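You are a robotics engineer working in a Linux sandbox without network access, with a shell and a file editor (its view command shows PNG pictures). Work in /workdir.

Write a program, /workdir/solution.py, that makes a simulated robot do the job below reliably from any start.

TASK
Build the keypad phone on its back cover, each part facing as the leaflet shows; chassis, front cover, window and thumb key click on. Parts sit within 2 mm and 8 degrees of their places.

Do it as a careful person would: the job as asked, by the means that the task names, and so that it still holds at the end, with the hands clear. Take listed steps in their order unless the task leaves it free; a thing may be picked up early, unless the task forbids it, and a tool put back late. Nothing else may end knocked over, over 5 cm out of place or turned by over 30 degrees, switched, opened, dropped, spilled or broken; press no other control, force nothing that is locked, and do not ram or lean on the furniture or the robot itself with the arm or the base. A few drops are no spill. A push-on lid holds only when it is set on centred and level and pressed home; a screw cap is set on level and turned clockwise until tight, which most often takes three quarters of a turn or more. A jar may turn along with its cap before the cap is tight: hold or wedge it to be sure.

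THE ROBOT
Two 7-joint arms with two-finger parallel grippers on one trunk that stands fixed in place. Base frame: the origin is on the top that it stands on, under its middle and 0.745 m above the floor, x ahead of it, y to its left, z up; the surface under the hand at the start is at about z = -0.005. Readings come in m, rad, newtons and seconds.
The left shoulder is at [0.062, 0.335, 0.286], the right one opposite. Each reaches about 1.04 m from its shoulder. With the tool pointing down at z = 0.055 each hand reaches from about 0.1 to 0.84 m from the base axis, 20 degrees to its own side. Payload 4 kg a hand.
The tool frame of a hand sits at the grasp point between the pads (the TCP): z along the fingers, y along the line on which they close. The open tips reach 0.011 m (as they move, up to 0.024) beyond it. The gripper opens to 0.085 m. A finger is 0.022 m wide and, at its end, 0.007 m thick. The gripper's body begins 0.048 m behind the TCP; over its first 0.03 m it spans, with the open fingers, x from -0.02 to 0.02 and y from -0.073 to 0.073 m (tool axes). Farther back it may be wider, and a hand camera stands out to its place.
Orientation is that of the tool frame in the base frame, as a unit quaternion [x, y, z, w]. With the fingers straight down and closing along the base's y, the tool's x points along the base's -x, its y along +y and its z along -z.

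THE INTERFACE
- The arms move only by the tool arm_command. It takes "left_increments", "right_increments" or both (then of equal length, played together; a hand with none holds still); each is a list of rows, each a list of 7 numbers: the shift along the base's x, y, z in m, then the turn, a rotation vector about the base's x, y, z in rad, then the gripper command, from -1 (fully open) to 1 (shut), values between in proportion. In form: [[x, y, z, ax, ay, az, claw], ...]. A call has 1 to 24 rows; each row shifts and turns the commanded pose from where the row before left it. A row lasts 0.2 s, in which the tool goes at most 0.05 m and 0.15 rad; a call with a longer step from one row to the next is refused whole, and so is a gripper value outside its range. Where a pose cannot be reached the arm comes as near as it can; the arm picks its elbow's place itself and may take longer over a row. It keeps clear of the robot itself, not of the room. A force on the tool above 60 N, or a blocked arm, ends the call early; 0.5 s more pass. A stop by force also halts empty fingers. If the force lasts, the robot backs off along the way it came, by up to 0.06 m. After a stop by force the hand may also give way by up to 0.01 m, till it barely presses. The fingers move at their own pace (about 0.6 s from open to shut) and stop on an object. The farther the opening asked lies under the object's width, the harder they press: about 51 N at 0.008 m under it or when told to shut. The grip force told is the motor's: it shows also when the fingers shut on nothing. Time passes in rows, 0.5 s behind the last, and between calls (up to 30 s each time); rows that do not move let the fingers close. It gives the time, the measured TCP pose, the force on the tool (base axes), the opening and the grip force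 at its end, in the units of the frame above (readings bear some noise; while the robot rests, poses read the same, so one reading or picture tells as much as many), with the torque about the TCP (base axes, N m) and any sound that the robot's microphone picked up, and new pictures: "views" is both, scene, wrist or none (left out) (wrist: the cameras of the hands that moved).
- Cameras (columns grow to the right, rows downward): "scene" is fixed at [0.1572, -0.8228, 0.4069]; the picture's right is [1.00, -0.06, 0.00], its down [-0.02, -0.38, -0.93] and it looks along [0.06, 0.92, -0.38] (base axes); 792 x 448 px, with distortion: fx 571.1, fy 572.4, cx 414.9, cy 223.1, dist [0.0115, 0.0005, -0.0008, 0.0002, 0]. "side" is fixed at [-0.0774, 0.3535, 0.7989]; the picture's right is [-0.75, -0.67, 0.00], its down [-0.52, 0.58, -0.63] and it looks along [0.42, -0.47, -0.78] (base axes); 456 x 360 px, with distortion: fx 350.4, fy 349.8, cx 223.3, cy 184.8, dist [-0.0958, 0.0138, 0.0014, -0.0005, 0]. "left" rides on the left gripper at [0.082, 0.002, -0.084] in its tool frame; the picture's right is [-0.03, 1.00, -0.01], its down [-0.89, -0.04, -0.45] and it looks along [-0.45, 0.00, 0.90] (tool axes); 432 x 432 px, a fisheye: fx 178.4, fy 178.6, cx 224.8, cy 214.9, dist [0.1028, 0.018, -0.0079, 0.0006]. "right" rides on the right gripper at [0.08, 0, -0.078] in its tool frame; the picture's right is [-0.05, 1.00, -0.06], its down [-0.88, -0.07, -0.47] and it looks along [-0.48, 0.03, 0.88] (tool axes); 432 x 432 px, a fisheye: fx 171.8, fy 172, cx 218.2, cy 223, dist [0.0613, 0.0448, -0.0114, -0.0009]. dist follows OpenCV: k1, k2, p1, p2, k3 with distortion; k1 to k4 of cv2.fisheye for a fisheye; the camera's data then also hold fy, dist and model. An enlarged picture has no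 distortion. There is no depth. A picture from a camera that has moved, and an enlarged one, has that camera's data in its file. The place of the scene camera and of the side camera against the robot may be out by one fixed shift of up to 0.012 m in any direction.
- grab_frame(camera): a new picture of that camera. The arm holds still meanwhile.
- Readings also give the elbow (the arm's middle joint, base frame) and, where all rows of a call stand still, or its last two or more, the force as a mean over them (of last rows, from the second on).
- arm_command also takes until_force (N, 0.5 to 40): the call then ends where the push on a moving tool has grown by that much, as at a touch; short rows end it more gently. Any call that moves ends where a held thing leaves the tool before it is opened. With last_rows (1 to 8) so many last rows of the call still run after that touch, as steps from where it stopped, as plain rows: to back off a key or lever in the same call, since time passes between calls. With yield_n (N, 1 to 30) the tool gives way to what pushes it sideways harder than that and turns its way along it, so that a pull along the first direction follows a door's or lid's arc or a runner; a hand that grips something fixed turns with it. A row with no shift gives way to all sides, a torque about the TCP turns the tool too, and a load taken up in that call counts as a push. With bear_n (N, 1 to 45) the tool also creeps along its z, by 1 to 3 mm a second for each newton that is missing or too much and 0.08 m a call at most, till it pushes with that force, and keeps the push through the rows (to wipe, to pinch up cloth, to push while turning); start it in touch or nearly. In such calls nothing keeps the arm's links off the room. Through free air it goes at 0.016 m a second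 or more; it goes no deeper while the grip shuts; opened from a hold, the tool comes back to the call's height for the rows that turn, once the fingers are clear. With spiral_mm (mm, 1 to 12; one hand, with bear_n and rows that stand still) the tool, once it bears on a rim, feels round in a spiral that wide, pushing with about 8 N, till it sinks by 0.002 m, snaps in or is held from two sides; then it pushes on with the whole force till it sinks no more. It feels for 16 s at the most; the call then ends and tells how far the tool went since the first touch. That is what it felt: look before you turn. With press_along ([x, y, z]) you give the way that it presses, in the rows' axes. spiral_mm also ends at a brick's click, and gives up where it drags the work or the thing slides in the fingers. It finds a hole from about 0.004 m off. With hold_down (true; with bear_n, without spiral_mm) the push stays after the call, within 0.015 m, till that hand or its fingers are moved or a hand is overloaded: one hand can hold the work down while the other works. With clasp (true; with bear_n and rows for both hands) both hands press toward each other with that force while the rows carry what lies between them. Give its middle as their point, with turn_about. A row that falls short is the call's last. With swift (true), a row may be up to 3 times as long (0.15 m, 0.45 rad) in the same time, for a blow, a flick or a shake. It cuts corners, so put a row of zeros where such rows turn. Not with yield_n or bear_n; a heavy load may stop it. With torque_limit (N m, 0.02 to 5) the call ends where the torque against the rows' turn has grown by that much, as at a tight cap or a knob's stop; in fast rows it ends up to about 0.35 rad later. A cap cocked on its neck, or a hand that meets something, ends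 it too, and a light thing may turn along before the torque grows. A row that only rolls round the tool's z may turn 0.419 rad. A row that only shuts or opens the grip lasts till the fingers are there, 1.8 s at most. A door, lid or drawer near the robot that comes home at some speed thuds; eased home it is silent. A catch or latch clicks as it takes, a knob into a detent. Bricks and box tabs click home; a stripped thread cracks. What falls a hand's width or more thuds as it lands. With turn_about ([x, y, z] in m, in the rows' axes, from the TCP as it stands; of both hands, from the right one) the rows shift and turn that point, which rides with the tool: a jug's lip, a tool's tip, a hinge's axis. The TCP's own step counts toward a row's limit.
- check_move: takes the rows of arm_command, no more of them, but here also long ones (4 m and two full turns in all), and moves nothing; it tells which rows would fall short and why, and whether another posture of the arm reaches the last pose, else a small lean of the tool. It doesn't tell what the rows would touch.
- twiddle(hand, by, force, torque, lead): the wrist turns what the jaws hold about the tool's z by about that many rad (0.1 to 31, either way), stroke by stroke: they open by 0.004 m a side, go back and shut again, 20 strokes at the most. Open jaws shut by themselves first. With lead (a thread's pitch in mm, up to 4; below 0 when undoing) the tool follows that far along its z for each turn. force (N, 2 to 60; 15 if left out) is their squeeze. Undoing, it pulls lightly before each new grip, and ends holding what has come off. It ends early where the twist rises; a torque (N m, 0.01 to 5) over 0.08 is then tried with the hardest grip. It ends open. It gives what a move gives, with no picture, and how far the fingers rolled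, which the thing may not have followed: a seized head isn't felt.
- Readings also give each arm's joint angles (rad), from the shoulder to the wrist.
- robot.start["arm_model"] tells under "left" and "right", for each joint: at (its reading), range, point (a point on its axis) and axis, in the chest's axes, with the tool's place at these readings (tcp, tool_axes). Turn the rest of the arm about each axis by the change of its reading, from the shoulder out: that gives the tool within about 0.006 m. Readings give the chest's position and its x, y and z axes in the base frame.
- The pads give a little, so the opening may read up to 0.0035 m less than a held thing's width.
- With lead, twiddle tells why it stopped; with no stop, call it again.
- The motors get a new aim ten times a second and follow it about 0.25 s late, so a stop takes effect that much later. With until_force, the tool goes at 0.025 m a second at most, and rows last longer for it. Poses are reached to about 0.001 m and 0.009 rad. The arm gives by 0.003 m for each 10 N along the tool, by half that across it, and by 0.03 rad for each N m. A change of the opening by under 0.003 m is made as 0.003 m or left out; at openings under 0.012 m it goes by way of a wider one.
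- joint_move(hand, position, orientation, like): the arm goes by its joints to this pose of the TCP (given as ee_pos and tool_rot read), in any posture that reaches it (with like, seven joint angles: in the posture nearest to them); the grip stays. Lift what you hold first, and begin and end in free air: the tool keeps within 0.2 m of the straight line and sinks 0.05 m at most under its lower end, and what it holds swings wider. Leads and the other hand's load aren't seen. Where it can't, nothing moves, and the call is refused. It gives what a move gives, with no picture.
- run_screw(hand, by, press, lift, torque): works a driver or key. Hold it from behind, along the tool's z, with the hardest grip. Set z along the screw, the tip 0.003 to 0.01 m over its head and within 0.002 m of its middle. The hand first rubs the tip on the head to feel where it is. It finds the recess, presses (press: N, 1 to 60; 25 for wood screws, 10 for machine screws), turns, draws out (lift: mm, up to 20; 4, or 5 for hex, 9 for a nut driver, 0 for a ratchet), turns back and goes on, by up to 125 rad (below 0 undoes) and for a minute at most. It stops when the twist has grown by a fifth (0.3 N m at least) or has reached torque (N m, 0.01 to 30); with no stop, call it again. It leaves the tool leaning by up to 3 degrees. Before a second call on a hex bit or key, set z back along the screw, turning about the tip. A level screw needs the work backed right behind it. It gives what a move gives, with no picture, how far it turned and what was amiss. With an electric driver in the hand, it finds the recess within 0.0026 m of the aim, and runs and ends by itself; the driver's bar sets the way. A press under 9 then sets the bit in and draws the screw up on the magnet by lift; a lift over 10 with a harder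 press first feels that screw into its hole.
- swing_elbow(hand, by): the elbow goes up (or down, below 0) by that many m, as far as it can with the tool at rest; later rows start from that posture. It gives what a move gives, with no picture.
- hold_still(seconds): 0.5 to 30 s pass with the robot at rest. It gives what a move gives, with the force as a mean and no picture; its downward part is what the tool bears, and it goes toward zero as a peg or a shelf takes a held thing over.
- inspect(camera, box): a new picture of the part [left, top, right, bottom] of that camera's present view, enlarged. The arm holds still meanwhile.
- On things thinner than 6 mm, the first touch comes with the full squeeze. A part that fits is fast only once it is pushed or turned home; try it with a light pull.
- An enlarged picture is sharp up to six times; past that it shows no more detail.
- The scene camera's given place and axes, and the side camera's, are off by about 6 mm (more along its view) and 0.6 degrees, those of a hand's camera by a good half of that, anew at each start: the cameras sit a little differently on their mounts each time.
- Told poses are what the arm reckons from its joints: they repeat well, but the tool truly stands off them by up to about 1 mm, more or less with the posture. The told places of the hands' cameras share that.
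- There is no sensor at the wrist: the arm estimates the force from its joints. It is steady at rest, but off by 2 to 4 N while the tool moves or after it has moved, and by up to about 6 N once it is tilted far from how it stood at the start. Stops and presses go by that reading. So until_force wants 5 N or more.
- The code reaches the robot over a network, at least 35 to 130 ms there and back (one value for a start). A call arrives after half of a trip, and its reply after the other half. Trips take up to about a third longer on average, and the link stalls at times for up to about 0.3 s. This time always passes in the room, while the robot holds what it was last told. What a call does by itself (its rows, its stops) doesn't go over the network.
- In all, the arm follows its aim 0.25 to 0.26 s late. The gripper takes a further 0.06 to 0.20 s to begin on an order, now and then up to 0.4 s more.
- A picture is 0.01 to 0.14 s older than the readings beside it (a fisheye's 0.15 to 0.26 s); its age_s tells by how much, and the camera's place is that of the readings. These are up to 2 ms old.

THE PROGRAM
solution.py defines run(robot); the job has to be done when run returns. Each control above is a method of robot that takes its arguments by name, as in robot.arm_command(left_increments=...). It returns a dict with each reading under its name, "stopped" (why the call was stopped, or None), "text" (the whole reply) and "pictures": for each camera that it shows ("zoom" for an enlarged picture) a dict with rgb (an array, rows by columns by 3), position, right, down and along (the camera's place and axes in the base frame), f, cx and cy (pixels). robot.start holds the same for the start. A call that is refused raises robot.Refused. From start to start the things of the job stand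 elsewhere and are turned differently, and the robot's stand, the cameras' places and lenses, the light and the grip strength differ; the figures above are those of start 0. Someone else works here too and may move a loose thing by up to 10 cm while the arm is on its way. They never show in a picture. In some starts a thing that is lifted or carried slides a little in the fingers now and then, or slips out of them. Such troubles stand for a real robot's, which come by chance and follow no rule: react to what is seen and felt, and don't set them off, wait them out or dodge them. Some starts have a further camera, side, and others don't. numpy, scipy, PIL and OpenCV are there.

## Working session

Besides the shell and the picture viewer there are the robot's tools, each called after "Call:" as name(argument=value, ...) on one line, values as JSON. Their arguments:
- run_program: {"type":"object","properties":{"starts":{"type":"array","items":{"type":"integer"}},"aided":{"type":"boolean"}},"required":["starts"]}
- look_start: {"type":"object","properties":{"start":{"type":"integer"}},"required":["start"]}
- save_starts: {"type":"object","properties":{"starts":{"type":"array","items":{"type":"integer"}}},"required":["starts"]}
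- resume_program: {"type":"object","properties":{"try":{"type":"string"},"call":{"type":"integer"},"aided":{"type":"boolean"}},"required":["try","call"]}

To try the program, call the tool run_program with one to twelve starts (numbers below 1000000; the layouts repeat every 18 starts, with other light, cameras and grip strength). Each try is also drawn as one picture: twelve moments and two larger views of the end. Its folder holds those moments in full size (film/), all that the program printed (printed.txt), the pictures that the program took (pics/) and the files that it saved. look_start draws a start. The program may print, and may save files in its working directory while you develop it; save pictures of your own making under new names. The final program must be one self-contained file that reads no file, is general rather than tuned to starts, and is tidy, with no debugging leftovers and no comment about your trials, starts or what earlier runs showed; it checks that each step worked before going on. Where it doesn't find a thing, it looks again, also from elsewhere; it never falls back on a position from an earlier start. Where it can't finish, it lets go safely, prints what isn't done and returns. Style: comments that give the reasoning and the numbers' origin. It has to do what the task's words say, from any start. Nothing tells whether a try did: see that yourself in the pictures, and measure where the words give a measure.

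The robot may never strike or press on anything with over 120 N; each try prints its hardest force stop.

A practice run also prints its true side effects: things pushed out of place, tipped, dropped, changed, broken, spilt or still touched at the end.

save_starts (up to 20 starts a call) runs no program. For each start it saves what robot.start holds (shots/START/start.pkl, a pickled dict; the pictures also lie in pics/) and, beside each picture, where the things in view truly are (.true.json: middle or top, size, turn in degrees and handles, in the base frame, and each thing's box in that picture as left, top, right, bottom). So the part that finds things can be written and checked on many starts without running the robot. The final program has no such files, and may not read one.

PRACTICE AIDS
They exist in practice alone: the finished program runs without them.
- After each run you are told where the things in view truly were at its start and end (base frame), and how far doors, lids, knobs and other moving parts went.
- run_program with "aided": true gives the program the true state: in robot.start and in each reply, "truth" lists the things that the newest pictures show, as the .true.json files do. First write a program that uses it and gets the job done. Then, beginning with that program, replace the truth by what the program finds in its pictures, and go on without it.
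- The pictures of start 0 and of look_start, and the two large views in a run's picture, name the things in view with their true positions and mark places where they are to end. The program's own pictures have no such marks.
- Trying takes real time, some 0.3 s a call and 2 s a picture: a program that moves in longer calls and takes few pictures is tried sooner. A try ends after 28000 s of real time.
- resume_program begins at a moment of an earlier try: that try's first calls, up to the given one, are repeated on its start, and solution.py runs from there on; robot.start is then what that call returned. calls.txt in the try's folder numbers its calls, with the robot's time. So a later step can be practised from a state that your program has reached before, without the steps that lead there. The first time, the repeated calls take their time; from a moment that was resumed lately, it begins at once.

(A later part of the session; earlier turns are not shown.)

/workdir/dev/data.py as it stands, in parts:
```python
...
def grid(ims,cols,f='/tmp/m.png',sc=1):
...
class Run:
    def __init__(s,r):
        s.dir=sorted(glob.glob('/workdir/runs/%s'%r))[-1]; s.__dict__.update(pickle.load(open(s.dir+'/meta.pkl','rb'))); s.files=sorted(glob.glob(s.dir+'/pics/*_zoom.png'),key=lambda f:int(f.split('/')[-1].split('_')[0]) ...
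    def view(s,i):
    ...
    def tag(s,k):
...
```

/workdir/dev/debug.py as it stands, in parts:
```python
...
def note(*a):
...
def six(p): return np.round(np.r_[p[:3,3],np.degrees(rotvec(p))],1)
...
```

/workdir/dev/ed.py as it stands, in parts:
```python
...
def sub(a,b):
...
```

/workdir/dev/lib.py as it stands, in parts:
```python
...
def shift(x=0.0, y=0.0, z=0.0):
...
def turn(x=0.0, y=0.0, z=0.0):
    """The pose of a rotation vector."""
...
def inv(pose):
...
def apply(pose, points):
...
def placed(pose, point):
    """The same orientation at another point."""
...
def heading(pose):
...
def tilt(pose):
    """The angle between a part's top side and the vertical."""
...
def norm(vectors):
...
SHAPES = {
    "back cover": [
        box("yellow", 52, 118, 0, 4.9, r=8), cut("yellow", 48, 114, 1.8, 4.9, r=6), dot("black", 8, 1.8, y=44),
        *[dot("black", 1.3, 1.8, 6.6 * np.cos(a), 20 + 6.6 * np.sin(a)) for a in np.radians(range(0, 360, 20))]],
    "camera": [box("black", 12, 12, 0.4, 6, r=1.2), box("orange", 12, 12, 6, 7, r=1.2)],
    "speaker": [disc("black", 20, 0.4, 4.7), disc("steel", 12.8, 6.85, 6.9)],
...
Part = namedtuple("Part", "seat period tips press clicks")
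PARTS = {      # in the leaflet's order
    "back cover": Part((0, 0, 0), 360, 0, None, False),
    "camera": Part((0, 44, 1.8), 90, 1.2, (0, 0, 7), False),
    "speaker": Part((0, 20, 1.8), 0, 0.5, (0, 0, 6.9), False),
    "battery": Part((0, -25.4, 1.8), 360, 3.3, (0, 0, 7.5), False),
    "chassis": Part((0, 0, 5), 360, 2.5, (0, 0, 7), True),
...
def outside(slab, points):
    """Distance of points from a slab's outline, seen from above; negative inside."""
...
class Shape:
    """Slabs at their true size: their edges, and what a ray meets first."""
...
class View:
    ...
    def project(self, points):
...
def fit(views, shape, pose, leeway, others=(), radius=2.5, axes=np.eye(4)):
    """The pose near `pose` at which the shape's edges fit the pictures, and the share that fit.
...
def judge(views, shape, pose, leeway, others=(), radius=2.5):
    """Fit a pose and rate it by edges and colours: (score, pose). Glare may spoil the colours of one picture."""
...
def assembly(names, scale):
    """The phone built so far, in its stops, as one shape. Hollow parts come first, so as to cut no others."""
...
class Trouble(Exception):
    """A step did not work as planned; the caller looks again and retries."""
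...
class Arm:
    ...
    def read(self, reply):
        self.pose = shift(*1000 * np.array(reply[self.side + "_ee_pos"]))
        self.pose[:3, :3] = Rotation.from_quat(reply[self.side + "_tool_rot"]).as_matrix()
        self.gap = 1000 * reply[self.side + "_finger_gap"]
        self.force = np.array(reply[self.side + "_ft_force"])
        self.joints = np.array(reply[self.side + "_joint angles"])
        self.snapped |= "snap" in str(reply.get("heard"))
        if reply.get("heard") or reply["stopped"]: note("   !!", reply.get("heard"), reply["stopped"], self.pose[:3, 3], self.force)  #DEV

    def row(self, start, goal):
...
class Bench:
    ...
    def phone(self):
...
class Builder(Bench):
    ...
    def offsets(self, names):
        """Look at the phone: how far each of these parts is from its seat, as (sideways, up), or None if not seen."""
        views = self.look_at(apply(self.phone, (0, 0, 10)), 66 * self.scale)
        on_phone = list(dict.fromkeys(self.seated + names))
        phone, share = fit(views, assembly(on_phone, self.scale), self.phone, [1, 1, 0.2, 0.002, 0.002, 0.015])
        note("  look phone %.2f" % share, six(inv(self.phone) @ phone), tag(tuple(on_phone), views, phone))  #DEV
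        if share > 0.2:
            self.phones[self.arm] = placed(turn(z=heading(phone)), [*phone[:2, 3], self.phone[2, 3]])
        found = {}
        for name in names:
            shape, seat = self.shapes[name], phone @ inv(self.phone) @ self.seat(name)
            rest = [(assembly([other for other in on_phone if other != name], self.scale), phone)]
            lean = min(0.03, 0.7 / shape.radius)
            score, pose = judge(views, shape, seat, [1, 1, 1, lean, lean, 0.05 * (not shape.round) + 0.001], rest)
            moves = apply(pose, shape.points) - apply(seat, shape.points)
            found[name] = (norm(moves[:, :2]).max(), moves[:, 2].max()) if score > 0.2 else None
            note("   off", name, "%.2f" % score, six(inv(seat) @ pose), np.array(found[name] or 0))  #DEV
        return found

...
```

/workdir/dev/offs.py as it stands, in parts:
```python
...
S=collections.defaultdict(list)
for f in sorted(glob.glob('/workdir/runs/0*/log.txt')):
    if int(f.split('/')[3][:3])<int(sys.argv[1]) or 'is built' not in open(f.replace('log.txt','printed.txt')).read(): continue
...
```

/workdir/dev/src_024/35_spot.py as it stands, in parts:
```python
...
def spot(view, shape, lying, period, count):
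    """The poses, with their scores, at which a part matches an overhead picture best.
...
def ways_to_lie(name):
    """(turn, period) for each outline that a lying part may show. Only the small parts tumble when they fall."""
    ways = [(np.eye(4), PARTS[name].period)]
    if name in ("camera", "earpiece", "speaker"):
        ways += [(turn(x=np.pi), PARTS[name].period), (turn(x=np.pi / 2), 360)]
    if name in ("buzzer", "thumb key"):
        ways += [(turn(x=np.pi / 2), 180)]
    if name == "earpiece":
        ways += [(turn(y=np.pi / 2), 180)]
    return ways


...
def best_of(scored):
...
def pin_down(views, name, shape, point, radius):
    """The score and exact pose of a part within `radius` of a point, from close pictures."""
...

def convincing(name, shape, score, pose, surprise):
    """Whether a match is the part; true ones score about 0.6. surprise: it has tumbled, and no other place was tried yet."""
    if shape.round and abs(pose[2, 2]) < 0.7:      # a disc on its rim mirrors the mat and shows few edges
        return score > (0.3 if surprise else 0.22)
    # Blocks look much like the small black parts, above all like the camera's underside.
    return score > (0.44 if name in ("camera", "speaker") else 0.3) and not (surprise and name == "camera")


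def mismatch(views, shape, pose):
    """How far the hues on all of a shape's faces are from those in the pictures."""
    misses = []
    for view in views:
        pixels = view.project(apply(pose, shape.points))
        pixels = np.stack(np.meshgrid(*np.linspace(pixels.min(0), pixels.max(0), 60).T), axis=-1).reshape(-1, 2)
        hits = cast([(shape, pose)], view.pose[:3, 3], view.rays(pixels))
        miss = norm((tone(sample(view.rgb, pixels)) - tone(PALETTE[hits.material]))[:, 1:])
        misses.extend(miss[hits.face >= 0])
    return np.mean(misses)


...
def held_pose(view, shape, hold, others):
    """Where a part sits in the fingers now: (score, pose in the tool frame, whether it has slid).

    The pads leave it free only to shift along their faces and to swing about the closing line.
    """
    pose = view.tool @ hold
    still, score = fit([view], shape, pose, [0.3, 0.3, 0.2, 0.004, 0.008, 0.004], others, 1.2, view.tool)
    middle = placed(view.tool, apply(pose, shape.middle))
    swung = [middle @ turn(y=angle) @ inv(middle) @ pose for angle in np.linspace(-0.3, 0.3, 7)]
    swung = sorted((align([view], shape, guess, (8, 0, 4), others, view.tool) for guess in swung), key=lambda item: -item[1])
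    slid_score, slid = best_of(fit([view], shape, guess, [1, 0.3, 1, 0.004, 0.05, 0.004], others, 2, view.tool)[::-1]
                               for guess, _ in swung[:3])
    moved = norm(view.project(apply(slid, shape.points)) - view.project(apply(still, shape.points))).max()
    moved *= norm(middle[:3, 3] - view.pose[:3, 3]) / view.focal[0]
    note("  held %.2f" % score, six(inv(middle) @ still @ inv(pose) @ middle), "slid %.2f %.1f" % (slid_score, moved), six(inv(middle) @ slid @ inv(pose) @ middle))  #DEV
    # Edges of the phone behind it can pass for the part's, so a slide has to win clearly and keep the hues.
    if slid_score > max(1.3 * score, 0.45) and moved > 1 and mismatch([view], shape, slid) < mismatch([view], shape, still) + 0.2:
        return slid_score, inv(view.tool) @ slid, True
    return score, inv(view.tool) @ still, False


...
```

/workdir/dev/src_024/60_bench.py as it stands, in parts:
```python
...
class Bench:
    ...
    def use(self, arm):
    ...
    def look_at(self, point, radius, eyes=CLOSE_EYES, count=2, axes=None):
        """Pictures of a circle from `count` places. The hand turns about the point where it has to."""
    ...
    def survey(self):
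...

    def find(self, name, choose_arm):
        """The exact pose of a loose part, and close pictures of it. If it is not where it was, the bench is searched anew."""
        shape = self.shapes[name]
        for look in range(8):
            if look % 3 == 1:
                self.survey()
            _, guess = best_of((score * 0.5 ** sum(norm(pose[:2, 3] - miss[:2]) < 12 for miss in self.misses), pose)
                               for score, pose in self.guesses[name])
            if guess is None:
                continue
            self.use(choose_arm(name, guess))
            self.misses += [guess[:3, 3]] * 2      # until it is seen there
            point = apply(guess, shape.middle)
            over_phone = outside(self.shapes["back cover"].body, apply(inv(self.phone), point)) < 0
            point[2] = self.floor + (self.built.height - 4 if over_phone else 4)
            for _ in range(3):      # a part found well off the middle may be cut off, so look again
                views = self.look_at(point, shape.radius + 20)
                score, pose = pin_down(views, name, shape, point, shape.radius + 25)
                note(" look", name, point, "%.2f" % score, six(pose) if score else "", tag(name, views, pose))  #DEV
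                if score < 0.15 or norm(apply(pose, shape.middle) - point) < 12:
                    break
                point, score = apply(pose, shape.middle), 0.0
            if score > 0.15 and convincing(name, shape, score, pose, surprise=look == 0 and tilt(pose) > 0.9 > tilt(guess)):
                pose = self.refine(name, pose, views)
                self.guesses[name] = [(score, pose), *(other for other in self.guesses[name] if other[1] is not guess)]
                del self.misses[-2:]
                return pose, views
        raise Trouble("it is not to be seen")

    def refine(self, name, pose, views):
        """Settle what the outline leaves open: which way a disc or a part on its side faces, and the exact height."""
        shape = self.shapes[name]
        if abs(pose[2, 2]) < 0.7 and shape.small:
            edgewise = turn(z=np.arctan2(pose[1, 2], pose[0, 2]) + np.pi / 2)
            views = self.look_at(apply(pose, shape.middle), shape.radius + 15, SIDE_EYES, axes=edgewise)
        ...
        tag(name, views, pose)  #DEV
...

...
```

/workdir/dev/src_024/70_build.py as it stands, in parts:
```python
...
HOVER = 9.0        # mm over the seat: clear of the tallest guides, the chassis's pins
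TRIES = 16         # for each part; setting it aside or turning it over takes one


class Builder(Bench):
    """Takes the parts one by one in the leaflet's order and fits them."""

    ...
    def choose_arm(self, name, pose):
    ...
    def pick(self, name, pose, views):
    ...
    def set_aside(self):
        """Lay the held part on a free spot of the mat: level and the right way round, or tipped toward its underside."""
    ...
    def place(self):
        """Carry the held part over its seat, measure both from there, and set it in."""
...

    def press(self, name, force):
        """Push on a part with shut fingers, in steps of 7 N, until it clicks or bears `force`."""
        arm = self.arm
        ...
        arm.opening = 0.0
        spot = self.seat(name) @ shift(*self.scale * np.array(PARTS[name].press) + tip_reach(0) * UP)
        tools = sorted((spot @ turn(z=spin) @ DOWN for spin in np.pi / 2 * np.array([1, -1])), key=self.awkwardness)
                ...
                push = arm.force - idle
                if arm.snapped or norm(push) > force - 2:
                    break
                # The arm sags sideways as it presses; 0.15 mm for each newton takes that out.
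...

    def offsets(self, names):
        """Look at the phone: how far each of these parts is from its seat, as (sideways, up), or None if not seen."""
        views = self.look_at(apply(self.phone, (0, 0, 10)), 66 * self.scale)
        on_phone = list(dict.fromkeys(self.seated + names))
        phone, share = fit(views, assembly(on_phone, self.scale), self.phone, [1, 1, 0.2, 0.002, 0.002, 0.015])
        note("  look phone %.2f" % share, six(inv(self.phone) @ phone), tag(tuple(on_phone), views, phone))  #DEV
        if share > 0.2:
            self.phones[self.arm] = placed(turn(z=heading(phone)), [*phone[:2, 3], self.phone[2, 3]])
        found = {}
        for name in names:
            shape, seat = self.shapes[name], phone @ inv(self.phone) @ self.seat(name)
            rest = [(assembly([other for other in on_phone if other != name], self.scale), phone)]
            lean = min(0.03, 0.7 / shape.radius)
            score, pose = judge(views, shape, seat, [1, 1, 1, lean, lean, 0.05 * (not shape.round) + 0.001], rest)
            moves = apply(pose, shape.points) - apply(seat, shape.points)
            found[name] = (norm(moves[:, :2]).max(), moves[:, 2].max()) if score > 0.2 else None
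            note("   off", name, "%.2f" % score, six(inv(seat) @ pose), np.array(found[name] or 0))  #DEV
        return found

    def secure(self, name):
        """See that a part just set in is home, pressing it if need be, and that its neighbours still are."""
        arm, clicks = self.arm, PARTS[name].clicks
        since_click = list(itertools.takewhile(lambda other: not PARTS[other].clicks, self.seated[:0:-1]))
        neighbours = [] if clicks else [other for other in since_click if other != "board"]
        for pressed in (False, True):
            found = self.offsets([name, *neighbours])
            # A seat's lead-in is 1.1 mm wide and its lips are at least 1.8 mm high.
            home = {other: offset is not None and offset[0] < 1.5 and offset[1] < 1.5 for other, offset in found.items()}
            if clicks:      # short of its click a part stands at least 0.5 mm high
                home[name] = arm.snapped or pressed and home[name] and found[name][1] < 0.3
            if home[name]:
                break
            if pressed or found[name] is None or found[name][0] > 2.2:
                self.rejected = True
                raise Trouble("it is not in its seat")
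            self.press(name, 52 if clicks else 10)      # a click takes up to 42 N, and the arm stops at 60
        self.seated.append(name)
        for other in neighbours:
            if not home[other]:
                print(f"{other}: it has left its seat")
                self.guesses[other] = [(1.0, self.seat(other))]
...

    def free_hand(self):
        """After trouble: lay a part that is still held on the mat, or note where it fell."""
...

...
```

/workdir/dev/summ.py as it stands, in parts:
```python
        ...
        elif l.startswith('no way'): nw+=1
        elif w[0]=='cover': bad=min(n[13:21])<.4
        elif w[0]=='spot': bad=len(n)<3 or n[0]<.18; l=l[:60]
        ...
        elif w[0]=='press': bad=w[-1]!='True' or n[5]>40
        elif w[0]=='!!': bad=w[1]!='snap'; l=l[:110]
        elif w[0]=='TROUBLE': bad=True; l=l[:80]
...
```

```bash
cd /workdir && for f in runs/02[134]*/log.txt; do awk '/^==/{p=$2} /^ARM/{a=$2} p=="camera"&&!d&&/^  (grip|there)/{s=$0; sub(/[^[]*\[/,"",s); sub(/\].*/,"",s); split(s,v," "); printf "%s %5s %5s %5s y%5s| ", $1,v[1],v[2],v[3],v[6]} p=="camera"&&/^  lower/&&!d{gsub(/[][]/," "); print a,$2,$3,"z",$4,"F",$7,$8,$9; d=1}' $f; done; cat > dev/_a.py <<'E'
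from data import *
R=Run('023_start33'); ims=[]
ks=[k for k,t in enumerate(R.tags) if not isinstance(t[0],str) and len(t[1])==2][:3]
for k in ks:
    n,V,sh,p=R.tag(k); c=apply(p,np.array([0,44,5])*R.scale)
    for v in V:
        u=v.project(c); ims.append(cv2.resize(cv2.getRectSubPix(v.rgb,(80,80),tuple(u.tolist())),(220,220),interpolation=cv2.INTER_CUBIC))
grid(ims,6)
E
dev/py dev/_a.py
```

```text
there   0.1   0.1    0. y -0.1| grip    1.   0.1   0.2 y -0.1| left 0.29 0.07 z 1.41 F -2.5 1.3 11.4
there   0.1  -0.1    0. y -0.1| grip   0.2   0.1  -0.2 y  0.1| left 0.54 -0.54 z 0.83 F -2. 1.7 10.8
there  -0.2  -0.2    0. y -0.1| grip  -0.1   0.3   0.5 y -0.1| left 0.33 -0.35 z 1.93 F -1.9 1.7 11.4
there  -0.4    0.    0. y   0.| grip  -0.3  -0.1   0.7 y -0.1| left 0.8 -0.27 z 3.74 F -3.8 1.8 13.2
there  -0.1   -0.    0. y  0.1| grip  -0.4  -0.2  -0.3 y -0.1| left 0.36 -0.4 z 3.37 F -0.3 -0.4 11.1
there   0.3   0.1    0. y -0.2| grip   0.3  -0.5  -0.2 y -0.2| left -0.2 -0.39 z 1.21 F -1.4 -0.1 8.4
there  -0.1  -0.2    0. y   0.| grip  -0.7  -0.1   0.5 y -0.3| left 0.52 -0.05 z 2.8 F -0.7 -0.4 3.
there  -0.1   0.1    0. y   0.| grip    0.  -0.6  -0.2 y -0.1| left -0.19 0.31 z 1.25 F -2.4 1.4 11.4
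there  -0.2   0.2    0. y  -0.| grip   1.4   0.7   0.2 y   0.| right -0.5 0.29 z 1.55 F -0.1 -2.2 7.8
there   -0.   0.2    0. y   0.| grip   0.2   0.2   0.4 y -0.2| left 0.66 0.03 z 1.16 F -3.1 1.7 12.
there  -0.3   0.1   -0. y -0.1| grip  -0.1   0.1   -0. y -0.3| left 0.08 -0.27 z 1.36 F -1.5 0.5 11.3
there   0.3  -0.1    0. y -0.1| grip   -0.  -0.5   0.1 y  0.1| left 0.14 -0.72 z 3.4 F -2.7 1.7 11.9
there  -0.2  -0.1    0. y  0.1| grip  -0.8   0.6  -0.4 y -0.2| left 0.26 -0.07 z 2.99 F -0.7 1.5 11.2
there  -0.2  -0.1    0. y  -0.| grip  -0.1   0.3   0.4 y -0.2| left 0.1 -0.4 z 1.51 F -2.2 1.6 10.1
there  -0.3    0.   -0. y  -0.| grip   -0.  -0.1   0.3 y -0.3| left 0.23 -0.49 z 3.32 F 0.7 -0.7 9.9
```

View /tmp/m.png

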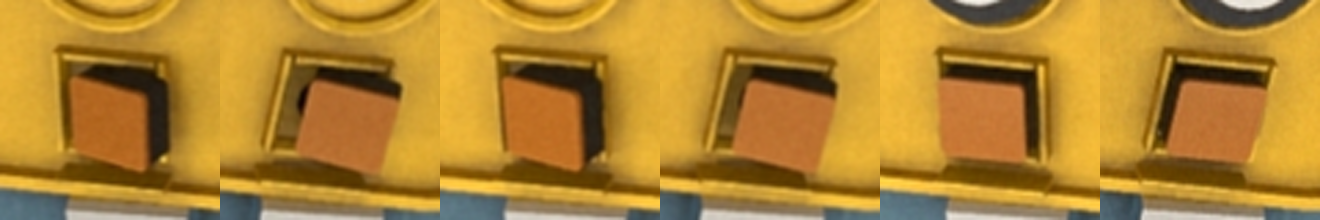

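```bash
cd /workdir && for f in runs/01[789]*/log.txt; do awk '/^==/{p=$2} p=="camera"&&/^  lower/&&!d{gsub(/[][]/," "); printf "%s ", $4; d=1} p=="camera"&&/TROUBLE/{printf "T "}' $f; done; echo; cat > dev/seat_test.py <<'E'
from data import *
import re,collections
from multiprocessing import Pool
def one(d):
    R=Run(d.split('/')[-1]); out=[]; L=open(d+'/log.txt').read().split('\n')
    for i,l in enumerate(L):
        if l.startswith('TROUBLE battery it is not'): break
        if l.startswith('  look phone') and float(l.split()[2])>.2:
            k=int(l.split('#')[1]); names,V,sh,phone=R.tag(k); name=re.match(r' +off ([a-z ]+) ',L[i+1])[1]
            shape=Shape(SHAPES[name],R.scale); seat=phone@shift(*R.scale*np.array(PARTS[name].seat))
            rest=[(assembly([o for o in names if o!=name],R.scale),phone)]
            lean=float(sys.argv[1])/shape.radius
            score,pose=judge(V,shape,seat,[1.5,1.5,1.5,lean,lean,0.08*(not shape.round)+.001],rest,3.5)
            mv=apply(pose,shape.points)-apply(seat,shape.points)
            out.append((name,d[-11:].replace('start',''),k,score,norm(mv[:,:2]).max(),mv[:,2].max()))
    return out
ds=[d for d in sorted(glob.glob('/workdir/runs/0*')) if int(d.split('/')[-1][:3]) not in(20,22) and int(d.split('/')[-1][:3])>=17 and glob.glob(d+'/meta.pkl')]
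S=collections.defaultdict(list)
for o in Pool(2).map(one,ds):
    for r in o: S[r[0]].append(r)
for n,v in S.items():
    a=np.array([r[3:] for r in v]); print('%-11s'%n,len(v),'med',np.median(a,0),'min score %.2f'%a[:,0].min(),'|',*['%s#%d %.2f %.1f %.1f;'%r[1:] for r in sorted(v,key=lambda r:-max(r[4:]))[:4]])
E
OMP_NUM_THREADS=1 dev/py dev/seat_test.py 1.5
```

```text
1.35 0.45 T 0.78 -0.02 0.07 1.18 0.87 1.39 T 0.6 -0.15 0.17 T 2.55 
camera      28 med [0.54 0.31 0.34] min score 0.36 | 023_33#6 0.64 2.3 3.9; 023_33#5 0.62 3.4 3.6; 023_23#5 0.48 0.3 1.0; 024_34#6 0.58 0.4 0.8;
speaker     25 med [0.61 0.53 0.81] min score 0.45 | 017_12#11 0.46 0.6 1.4; 023_35#11 0.66 0.5 1.3; 023_29#11 0.46 0.6 1.2; 023_20#11 0.52 0.4 1.1;
battery     17 med [0.66 0.34 0.3 ] min score 0.57 | 018_26#20 0.67 0.9 0.3; 018_23#17 0.59 0.7 0.2; 018_18#19 0.65 0.5 0.3; 017_12#17 0.69 0.3 0.5;
chassis     34 med [0.79 0.05 0.45] min score 0.59 | 021_20#31 0.79 0.4 1.9; 021_20#32 0.76 0.3 1.6; 018_19#23 0.78 0.1 0.8; 024_35#27 0.84 0.1 0.8;
earpiece    17 med [0.58 0.33 0.48] min score 0.39 | 021_20#38 0.49 0.2 1.2; 017_12#30 0.51 0.4 1.0; 024_34#35 0.39 0.6 0.8; 023_23#30 0.65 0.3 0.6;
buzzer      17 med [0.54 0.75 0.43] min score 0.45 | 018_26#41 0.47 1.2 0.4; 018_21#38 0.57 1.0 0.3; 018_20#63 0.54 1.0 0.3; 024_20#42 0.54 0.8 0.9;
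board       22 med [0.57 0.19 0.48] min score 0.45 | 018_24#50 0.67 0.5 2.8; 024_34#50 0.47 0.5 2.7; 018_18#46 0.58 0.4 2.7; 018_18#45 0.58 0.4 2.6;
keypad      17 med [0.7  0.16 0.36] min score 0.53 | 018_18#60 0.65 0.2 0.8; 021_20#56 0.67 0.1 0.6; 024_28#56 0.73 0.3 0.6; 023_23#48 0.71 0.2 0.5;
screen      17 med [0.63 0.38 0.68] min score 0.52 | 021_20#62 0.54 0.3 1.2; 018_19#56 0.68 0.7 1.1; 018_26#59 0.72 0.1 1.0; 023_23#54 0.63 0.5 1.0;
front cover 26 med [0.55 0.61 0.67] min score 0.39 | 021_20#68 0.53 0.5 1.1; 024_35#70 0.62 1.1 0.8; 018_19#62 0.59 0.7 1.0; 018_23#60 0.54 1.0 0.5;
window      30 med [0.43 0.62 2.55] min score 0.37 | 021_20#78 0.51 1.0 3.9; 018_24#107 0.43 1.2 3.3; 021_20#79 0.37 0.9 3.2; 018_26#72 0.53 0.3 3.2;
thumb key   17 med [ 0.54  0.29 -0.43] min score 0.46 | 023_33#74 0.50 0.5 -0.4; 023_23#73 0.52 0.5 0.2; 024_28#86 0.56 0.5 0.0; 024_34#95 0.50 0.4 -0.3;
```

```bash
cd /workdir && cat > dev/_e.py <<'E'
from ed import sub
import re
sub('Part((0, 44, 1.8), 90, 1.2,','Part((0, 44, 1.8), 90, 2.6,')
sub('''        self.snapped |= "snap" in str(reply.get("heard"))
        if reply.get("heard") or reply["stopped"]: note("   !!", reply.get("heard"), reply["stopped"], self.pose[:3, 3], self.force)  #DEV
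''','''        self.listen(reply)

    def listen(self, reply):
        """A catch snaps as it takes, and pops as it lets go again."""
        heard = str(reply.get("heard"))
        if "snap" in heard or "pop" in heard:
            self.snapped = heard.rfind("snap") > heard.rfind("pop")
        if reply.get("heard") or reply.get("stopped"): note("   !!", reply.get("heard"), reply.get("stopped"), self.pose[:3, 3], self.force)  #DEV
''')
sub('''        self.snapped |= "snap" in str(reply.get("heard"))
''','''        self.listen(reply)
''')
sub('''    if name in ("buzzer", "thumb key"):
''','''    if name == "buzzer":
''')
sub('''    if slid_score > max(1.3 * score, 0.45) and moved > 1 and mismatch''','''    clearly = slid_score > max((2 if shape.small else 1.3) * score, 0.45)
    if clearly and moved > 1 and mismatch''')
s=open('/workdir/dev/src/35_spot.py').read()
a=s.index('def convincing('); b=s.index('def mismatch(')
s=s[:a]+'''def convincing(name, shape, score, pose, guess):
    """Whether a match is clearly the part. True ones score about 0.6; blocks and keys pass for small parts at up to 0.4."""
    tumbled, expected = tilt(pose) > 0.9, tilt(guess) > 0.9
    if shape.round and abs(pose[2, 2]) < 0.7 and expected:      # a disc on its rim mirrors the mat and shows few edges
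        return score > 0.25
    if name == "camera" and tumbled and not expected:      # an empty block looks just like its underside
        return False
    return score > (0.42 if shape.small and name != "earpiece" else 0.32)


'''+s[b:]
open('/workdir/dev/src/35_spot.py','w').write(s)

s=open('/workdir/dev/src/60_bench.py').read()
a=s.index('    def find(self, name'); b=s.index('    def refine(')
s=s[:a]+'''    def look_for(self, name, guess):
        """Look closely where a part is guessed to be: (score, pose, pictures)."""
        shape = self.shapes[name]
        point = apply(guess, shape.middle)
        over_phone = outside(self.shapes["back cover"].body, apply(inv(self.phone), point)) < 0
        point[2] = self.floor + (self.built.height - 4 if over_phone else 4)
        for _ in range(3):
            views = self.look_at(point, shape.radius + 20)
            score, pose = pin_down(views, name, shape, point, shape.radius + 25)
            note(" look", name, point, "%.2f" % score, six(pose) if score else "", tag(name, views, pose))  #DEV
            if score < 0.15:
                break
            if norm(apply(pose, shape.middle) - point) < 12:
                return score, pose, views
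            point = apply(pose, shape.middle)      # well off the middle it may be cut off, so look again
        return 0.0, guess, views

    def likeliest(self, guesses):
        """The best of (score, pose) guesses; each miss at a place halves its score."""
        return best_of((score * 0.5 ** sum(norm(pose[:2, 3] - miss[:2]) < 12 for miss in self.misses), pose)
                       for score, pose in guesses)[1]

    def find(self, name, choose_arm):
        """The exact pose of a loose part, and close pictures of it. If it is not where it was, the bench is searched anew."""
        doubtful = []
        for look in range(8):
            last = look == 7      # with no clear match anywhere, the best of the doubtful ones will do
            if look in (1, 4):
                self.survey()
            guess = self.likeliest(doubtful if last else self.guesses[name])
            if guess is None:
                continue
            self.use(choose_arm(name, guess))
            self.misses += [guess[:3, 3]] * 2      # until it is seen there
            score, pose, views = self.look_for(name, guess)
            if score > 0.22 and (last or convincing(name, self.shapes[name], score, pose, guess)):
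                pose = self.refine(name, pose, views)
                self.guesses[name] = [(score, pose), *(other for other in self.guesses[name] if other[1] is not guess)]
                del self.misses[-2:]
                return pose, views
            doubtful += [(score, pose)] * (score > 0.22)
        raise Trouble("it is not to be seen")

'''+s[b:]
s=s.replace("doubtful += [(score, pose)] * (score > 0.22)","if score > 0.22:\n                doubtful.append((score, pose))")
open('/workdir/dev/src/60_bench.py','w').write(s)

s=open('/workdir/dev/src/70_build.py').read()
a=s.index('    def offsets(self'); b=s.index('    def free_hand(')
s=s[:a]+'''    def offsets(self, names):
        """Look at the phone: how far each of these parts is from its seat."""
        views = self.look_at(apply(self.phone, (0, 0, 10)), 66 * self.scale)
        on_phone = list(dict.fromkeys(self.seated + names))
        phone, share = fit(views, assembly(on_phone, self.scale), self.phone, [1, 1, 0.2, 0.002, 0.002, 0.025], radius=3)
        note("  look phone %.2f" % share, six(inv(self.phone) @ phone), tag(tuple(on_phone), views, phone))  #DEV
        if share > 0.2:
            self.phones[self.arm] = placed(turn(z=heading(phone)), [*phone[:2, 3], self.phone[2, 3]])
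        found = {}
        for name in names:
            shape, seat = self.shapes[name], phone @ inv(self.phone) @ self.seat(name)
            rest = [(assembly([other for other in on_phone if other != name], self.scale), phone)]
            lean = 1.5 / shape.radius
            score, pose = judge(views, shape, seat, [1.5] * 3 + [lean, lean, 0.001 if shape.round else 0.08], rest, 3.5)
            moves = apply(pose, shape.points) - apply(seat, shape.points)
            sideways = norm(moves[:, :2]).max() if score > 0.2 else np.inf
            found[name] = Offset(sideways, moves[:, 2].max(), shape.points[moves[:, 2].argmax(), :2])
            note("   off", name, "%.2f" % score, six(inv(seat) @ pose), np.array(found[name][:2]))  #DEV
        return found

    def uncovered(self):
        """The small parts that lie loose in their seats with nothing over them yet."""
        since_click = itertools.takewhile(lambda name: not PARTS[name].clicks, self.seated[:0:-1])
        return [name for name in since_click if name != "board"]

    def note_strays(self, found):
        """Parts that have been knocked out of their seats count as missing again."""
        for name, offset in found.items():
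            if max(offset.sideways, offset.up) > 2.2:
                print(f"{name}: it has left its seat")
                self.guesses[name] = [(1.0, self.seat(name))]
                self.seated.remove(name)
        self.built = assembly(self.seated, self.scale)

    def secure(self, name):
        """See that a part just set in is home, pressing it if need be, and that its neighbours still are."""
        arm, clicks = self.arm, PARTS[name].clicks
        for pressed in (False, True):
            found = self.offsets([name] if clicks else [name, *self.uncovered()])
            offset = found.pop(name)
            # A seat's lead-in is 1.1 mm wide and its lips are at least 1.8 mm high; short of a click, parts stand 1 mm high.
            home = max(offset.sideways, offset.up) < 1.7
            if (arm.snapped or pressed and home and offset.up < 0.3) if clicks else home:
                break
            if pressed or offset.sideways > 2.2:
                self.rejected = True
                raise Trouble("it is not in its seat")
            if clicks:
                self.press(name, 52)      # a click takes up to 42 N, and the arm stops at 60
            else:
                self.press(name, 12, 0.4 * offset.highest)
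        self.seated.append(name)
        self.note_strays(found)
        self.misses, self.bad_grasps, self.refusals, arm.snapped = [], [], Counter(), False

    def fit_part(self, name):
        note("==", name)  #DEV
        pose, views = self.find(name, self.choose_arm)
        blocked = self.rejected and name in ("chassis", "front cover")
        # A part that was dropped over its seat may have fallen right in.
        if self.rejected or norm(pose[:3, 3] - self.seat(name)[:3, 3]) > 2.5 or tilt(pose) > 0.3:
            self.pick(name, pose, views)
            if blocked or self.held[1].purpose != "seat":
                self.set_aside()
                if blocked:      # something under the shell may have been in its way
                    self.note_strays(self.offsets(self.uncovered()))
                return
            self.place()
        self.secure(name)

'''+s[b:]
open('/workdir/dev/src/70_build.py','w').write(s)
sub('''    def press(self, name, force):
        """Push on a part with shut fingers, in steps of 7 N, until it clicks or bears `force`."""''','''    def press(self, name, force, off_centre=(0, 0)):
        """Push on a part with shut fingers, in steps of 7 N, until it clicks or bears `force`."""''')
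sub('''        spot = self.seat(name) @ shift(*self.scale''','''        spot = self.seat(name) @ shift(*off_centre) @ shift(*self.scale''')
sub('''                if arm.snapped or norm(push) > force - 2:
''','''                propped = norm(push) > 10 and arm.pose[2, 3] > spot[2, 3] + 2.5      # too high to be in its seat
                if arm.snapped or propped or norm(push) > force - 2:
''')
sub('''TRIES = 16         # for each part; setting it aside or turning it over takes one
''','''TRIES = 16         # for each part; setting it aside or turning it over takes one

# How far a part's edges are from where they belong, at most, and which of its points stands highest.
Offset = namedtuple("Offset", "sideways up highest")
''')
E
dev/py dev/_e.py; dev/build.sh dev/debug.py; python3 -c "import ast;ast.parse(open('solution.py').read())"
python3 - <<'E'
s=open('/workdir/dev/summ.py').read()
a=s.index("        elif w[0]=='cover'"); b=s.index("        elif w[0]=='!!'")
s=s[:a]+'''        elif w[0]=='cover': bad=min(n[13:21])<.35
        elif w[0]=='spot': bad=len(n)<3 or n[0]<.1; l=l[:60]
        elif l.startswith('look phone'): bad=n[0]<.35 or max(map(abs,n[1:4]))>1.8
        elif w[0]=='look': bad=n[3]<.44; l=l[:75]
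        elif w[0]=='grasp': bad=n[0]>7 or w[2]!='seat'
        elif w[0]=='there': bad=n[0]<.3 or max(map(abs,n[1:4]))>1
        elif w[0]=='grip': bad=abs(n[0]-n[1])>.8 or max(map(abs,n[2:5]))>1.5
        elif w[0]=='held': bad=n[0]<.24 or (n[7]>(1.8 if part in('camera','speaker','earpiece','buzzer','thumb key') else 1.25)*n[0] and n[8]>.5) or max(map(abs,n[1:4]))>.9
        elif w[0]=='phone': bad=n[0]<.3 or max(map(abs,n[1:4]))>1.4
        elif w[0]=='lower': bad=w[1]!='end' and (max(abs(n[0]),abs(n[1]))>1.4 or n[2]>{'chassis':1.7,'front cover':1.7,'window':3.4,'thumb key':1.7,'camera':2.4,'speaker':3.2,'earpiece':2.2,'buzzer':2.2}.get(part,1.1) or n[2]<-1.4)
        elif w[0]=='off': bad=n[0]<.3 or n[-2]>1.35 or n[-1]>(9 if w[1]=='window' else 1.45)
        elif w[0]=='press': bad=w[-1]!='True' or n[5]>45
        elif w[0]=='telltale': bad=.19<n[1]<.5
'''+s[b:]
open('/workdir/dev/summ.py','w').write(s)
E
```

```text
(no output)
```

Call:
run_program(starts=[29,31,32,25,21])

```text
start 29: the program ran to its end; ended at 761 s after 560 calls; force stops 0; side effects: none; picture: runs/028_start29/film.png
truly, at the start (base frame, m): phone battery middle [0.423, 0.14, 0.007], turned -94.0 degrees; loudspeaker middle [0.423, 0.238, -0.001], turned -82.0 degrees; camera module middle [0.431, 0.275, 0.006], turned -95.0 degrees; buzzer motor middle [0.345, -0.031, -0.002], turned -94.0 degrees; earpiece middle [0.373, -0.058, -0.002], turned -85.0 degrees; main board middle [0.299, -0.08, 0.005], turned -95.0 degrees; screen module middle [0.244, -0.234, 0.005], turned -74.0 degrees; keypad middle [0.317, -0.167, 0.007], turned -82.0 degrees; chassis middle [0.312, 0.156, 0.002], turned -94.0 degrees; front cover middle [0.337, 0.267, 0.001], turned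 -106.0 degrees; screen window middle [0.24, -0.151, 0.004], turned -103.0 degrees; thumb key middle [0.37, -0.181, -0.002], turned -127.0 degrees; keypad phone leaflet middle [0.56, -0.034, 0.122], turned -99.0 degrees; green round plug middle [0.368, 0.478, -0.003], turned 175.0 degrees; back cover middle [0.318, 0.038, -0.001], turned -95.0 degrees; blue small plug middle [0.305, 0.509, -0.005], turned -175.0 degrees
truly, at the end (base frame, m): phone battery middle [0.293, 0.041, 0.001], turned -95.0 degrees; loudspeaker middle [0.339, 0.036, 0.001], turned -27.0 degrees; camera module middle [0.364, 0.034, 0.001], turned -95.0 degrees; buzzer motor middle [0.368, 0.047, 0.011], turned -10.0 degrees; earpiece middle [0.366, 0.024, 0.011], turned -95.0 degrees; main board middle [0.309, 0.038, 0.011], turned -95.0 degrees; screen module middle [0.334, 0.036, 0.013], turned -95.0 degrees; keypad middle [0.284, 0.04, 0.016], turned -95.0 degrees; chassis middle [0.318, 0.038, 0.008], turned -95.0 degrees; front cover middle [0.319, 0.038, 0.014], turned -95.0 degrees; screen window middle [0.334, 0.037, 0.019], turned -94.0 degrees; thumb key middle [0.296, 0.039, 0.02], turned -132.0 degrees
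The phone is built.

start 31: the program ran to its end; ended at 728 s after 585 calls; force stops 0; side effects: none; picture: runs/028_start31/film.png
truly, at the start (base frame, m): phone battery middle [0.293, 0.098, 0.011], turned -91.0 degrees; loudspeaker middle [0.175, 0.18, 0.004], turned -67.0 degrees; camera module middle [0.314, 0.233, 0.011], turned -96.0 degrees; buzzer motor middle [0.264, -0.064, 0.003], turned -110.0 degrees; earpiece middle [0.253, -0.181, 0.003], turned -71.0 degrees; main board middle [0.159, -0.105, 0.01], turned -90.0 degrees; screen module middle [0.132, -0.25, 0.01], turned -93.0 degrees; keypad middle [0.209, -0.176, 0.012], turned -103.0 degrees; chassis middle [0.213, 0.309, 0.006], turned 146.0 degrees; front cover middle [0.176, 0.088, 0.006], turned -103.0 degrees; screen window middle [0.14, -0.177, 0.009], turned -88.0 degrees; thumb key middle [0.257, -0.252, 0.003], turned 4.0 degrees; keypad phone leaflet middle [0.476, 0.02, 0.119], turned -90.0 degrees; back cover middle [0.203, 0.005, 0.004], turned -96.0 degrees
truly, at the end (base frame, m): phone battery middle [0.178, 0.007, 0.006], turned -96.0 degrees; loudspeaker middle [0.223, 0.002, 0.006], turned -63.0 degrees; camera module middle [0.247, 0.0, 0.006], turned -96.0 degrees; buzzer motor middle [0.251, 0.013, 0.016], turned -26.0 degrees; earpiece middle [0.249, -0.009, 0.016], turned -95.0 degrees; main board middle [0.194, 0.005, 0.015], turned -95.0 degrees; screen module middle [0.218, 0.003, 0.018], turned -95.0 degrees; keypad middle [0.169, 0.007, 0.02], turned -95.0 degrees; chassis middle [0.203, 0.005, 0.012], turned -95.0 degrees; front cover middle [0.203, 0.005, 0.018], turned -95.0 degrees; screen window middle [0.218, 0.003, 0.024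], turned -95.0 degrees; thumb key middle [0.181, 0.006, 0.025], turned -1.0 degrees
The phone is built.

start 32: the program ran to its end; ended at 1047 s after 768 calls; force stops 0; side effects: none; picture: runs/028_start32/film.png
truly, at the start (base frame, m): phone battery middle [0.364, 0.088, 0.014], turned -95.0 degrees; loudspeaker middle [0.366, 0.174, 0.007], turned -82.0 degrees; camera module middle [0.366, 0.206, 0.014], turned -89.0 degrees; buzzer motor middle [0.372, -0.126, 0.014], turned -89.0 degrees; earpiece middle [0.373, -0.181, 0.014], turned -89.0 degrees; main board middle [0.256, -0.14, 0.013], turned -79.0 degrees; screen module middle [0.24, -0.22, 0.013], turned -101.0 degrees; keypad middle [0.308, -0.192, 0.014], turned -94.0 degrees; chassis middle [0.237, 0.228, 0.011], turned 83.0 degrees; front cover middle [0.281, 0.112, 0.009], turned 178.0 degrees; screen window middle [0.248, -0.281, 0.012], turned -91.0 degrees; thumb key middle [0.3, -0.271, 0.006], turned -87.0 degrees; keypad phone leaflet middle [0.533, 0.047, 0.13], turned -87.0 degrees; back cover middle [0.283, -0.028, 0.008], turned -89.0 degrees; green round plug middle [0.288, 0.415, 0.005], turned -179.0 degrees; blue small plug middle [0.242, 0.398, 0.004], turned -131.0 degrees
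truly, at the end (base frame, m): phone battery middle [0.259, -0.029, 0.009], turned -89.0 degrees; loudspeaker middle [0.303, -0.028, 0.009], turned -35.0 degrees; camera module middle [0.326, -0.028, 0.009], turned -89.0 degrees; buzzer motor middle [0.329, -0.015, 0.019], turned 173.0 degrees; earpiece middle [0.33, -0.037, 0.019], turned -89.0 degrees; main board middle [0.274, -0.029, 0.018], turned -89.0 degrees; screen module middle [0.298, -0.029, 0.021], turned -89.0 degrees; keypad middle [0.25, -0.029, 0.023], turned -89.0 degrees; chassis middle [0.283, -0.029, 0.015], turned -89.0 degrees; front cover middle [0.283, -0.029, 0.021], turned -89.0 degrees; screen window middle [0.298, -0.028, 0.027], turned -89.0 degrees; thumb key middle [0.262, -0.029, 0.028], turned -86.0 degrees
battery: stopped in row 6 (left hand): the held thing left the tool; the commanded pose is now the measured one
chassis: stopped in row 19 (right hand): the held thing left the tool; the commanded pose is now the measured one
chassis: stopped in row 12 (right hand): the held thing left the tool; the commanded pose is now the measured one
keypad: stopped in row 10 (right hand): the held thing left the tool; the commanded pose is now the measured one
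The phone is built.

start 25: the program ran to its end; ended at 690 s after 556 calls; force stops 0; side effects: none; picture: runs/028_start25/film.png
truly, at the start (base frame, m): phone battery middle [0.374, 0.14, 0.01], turned -84.0 degrees; loudspeaker middle [0.336, 0.187, 0.003], turned -86.0 degrees; camera module middle [0.367, 0.201, 0.01], turned -93.0 degrees; buzzer motor middle [0.394, -0.052, 0.009], turned -84.0 degrees; earpiece middle [0.4, -0.103, 0.009], turned -84.0 degrees; main board middle [0.305, -0.063, 0.009], turned -77.0 degrees; screen module middle [0.269, -0.146, 0.008], turned -84.0 degrees; keypad middle [0.34, -0.181, 0.004], turned -89.0 degrees; chassis middle [0.276, 0.105, 0.006], turned -75.0 degrees; front cover middle [0.266, 0.256, 0.005], turned 152.0 degrees; screen window middle [0.283, -0.206, 0.007], turned -81.0 degrees; thumb key middle [0.364, -0.105, 0.002], turned -151.0 degrees; keypad phone leaflet middle [0.542, 0.069, 0.125], turned -85.0 degrees; back cover middle [0.302, 0.033, 0.003], turned -84.0 degrees; green round plug middle [0.267, 0.475, 0.001], turned -174.0 degrees; wiring chart middle [0.535, 0.722, 0.22], turned -84.0 degrees
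truly, at the end (base frame, m): phone battery middle [0.279, 0.03, 0.005], turned -84.0 degrees; loudspeaker middle [0.321, 0.034, 0.005], turned -80.0 degrees; camera module middle [0.343, 0.037, 0.005], turned -80.0 degrees; buzzer motor middle [0.345, 0.049, 0.014], turned -161.0 degrees; earpiece middle [0.347, 0.028, 0.014], turned -84.0 degrees; main board middle [0.294, 0.031, 0.013], turned -84.0 degrees; screen module middle [0.316, 0.033, 0.016], turned -84.0 degrees; keypad middle [0.272, 0.028, 0.018], turned -84.0 degrees; chassis middle [0.302, 0.032, 0.011], turned -84.0 degrees; front cover middle [0.302, 0.032, 0.016], turned -84.0 degrees; screen window middle [0.316, 0.034, 0.021], turned -83.0 degrees; thumb key middle [0.283, 0.03, 0.022], turned -144.0 degrees
The phone is built.

start 21: the program ran to its end; ended at 772 s after 592 calls; force stops 0; side effects: none; picture: runs/028_start21/film.png
truly, at the start (base frame, m): phone battery middle [0.329, 0.052, 0.013], turned -92.0 degrees; loudspeaker middle [0.322, 0.14, 0.006], turned -100.0 degrees; camera module middle [0.309, -0.259, 0.013], turned -93.0 degrees; buzzer motor middle [0.314, -0.15, 0.013], turned -93.0 degrees; earpiece middle [0.312, -0.205, 0.013], turned -93.0 degrees; main board middle [0.2, -0.146, 0.012], turned -95.0 degrees; screen module middle [0.166, -0.242, 0.011], turned -92.0 degrees; keypad middle [0.241, -0.231, 0.014], turned -93.0 degrees; chassis middle [0.204, 0.112, 0.009], turned -114.0 degrees; front cover middle [0.205, 0.221, 0.008], turned 41.0 degrees; screen window middle [0.162, -0.306, 0.011], turned -103.0 degrees; thumb key middle [0.331, 0.183, 0.012], turned -93.0 degrees; keypad phone leaflet middle [0.52, -0.02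, 0.13], turned -95.0 degrees; back cover middle [0.232, -0.046, 0.006], turned -93.0 degrees; blue small plug middle [0.224, 0.346, 0.003], turned 170.0 degrees; green round plug middle [0.266, 0.395, 0.004], turned 177.0 degrees
truly, at the end (base frame, m): phone battery middle [0.207, -0.045, 0.008], turned -93.0 degrees; loudspeaker middle [0.252, -0.047, 0.008], turned -44.0 degrees; camera module middle [0.276, -0.049, 0.008], turned -93.0 degrees; buzzer motor middle [0.279, -0.036, 0.018], turned -5.0 degrees; earpiece middle [0.278, -0.058, 0.018], turned -93.0 degrees; main board middle [0.223, -0.046, 0.017], turned -93.0 degrees; screen module middle [0.246, -0.048, 0.02], turned -93.0 degrees; keypad middle [0.198, -0.044, 0.022], turned -93.0 degrees; chassis middle [0.232, -0.046, 0.014], turned -93.0 degrees; front cover middle [0.232, -0.046, 0.02], turned -93.0 degrees; screen window middle [0.247, -0.047, 0.026], turned -92.0 degrees; thumb key middle [0.21, -0.045, 0.027], turned -96.0 degrees
front cover: stopped in row 11 (right hand): the held thing left the tool; the commanded pose is now the measured one
The phone is built.
```

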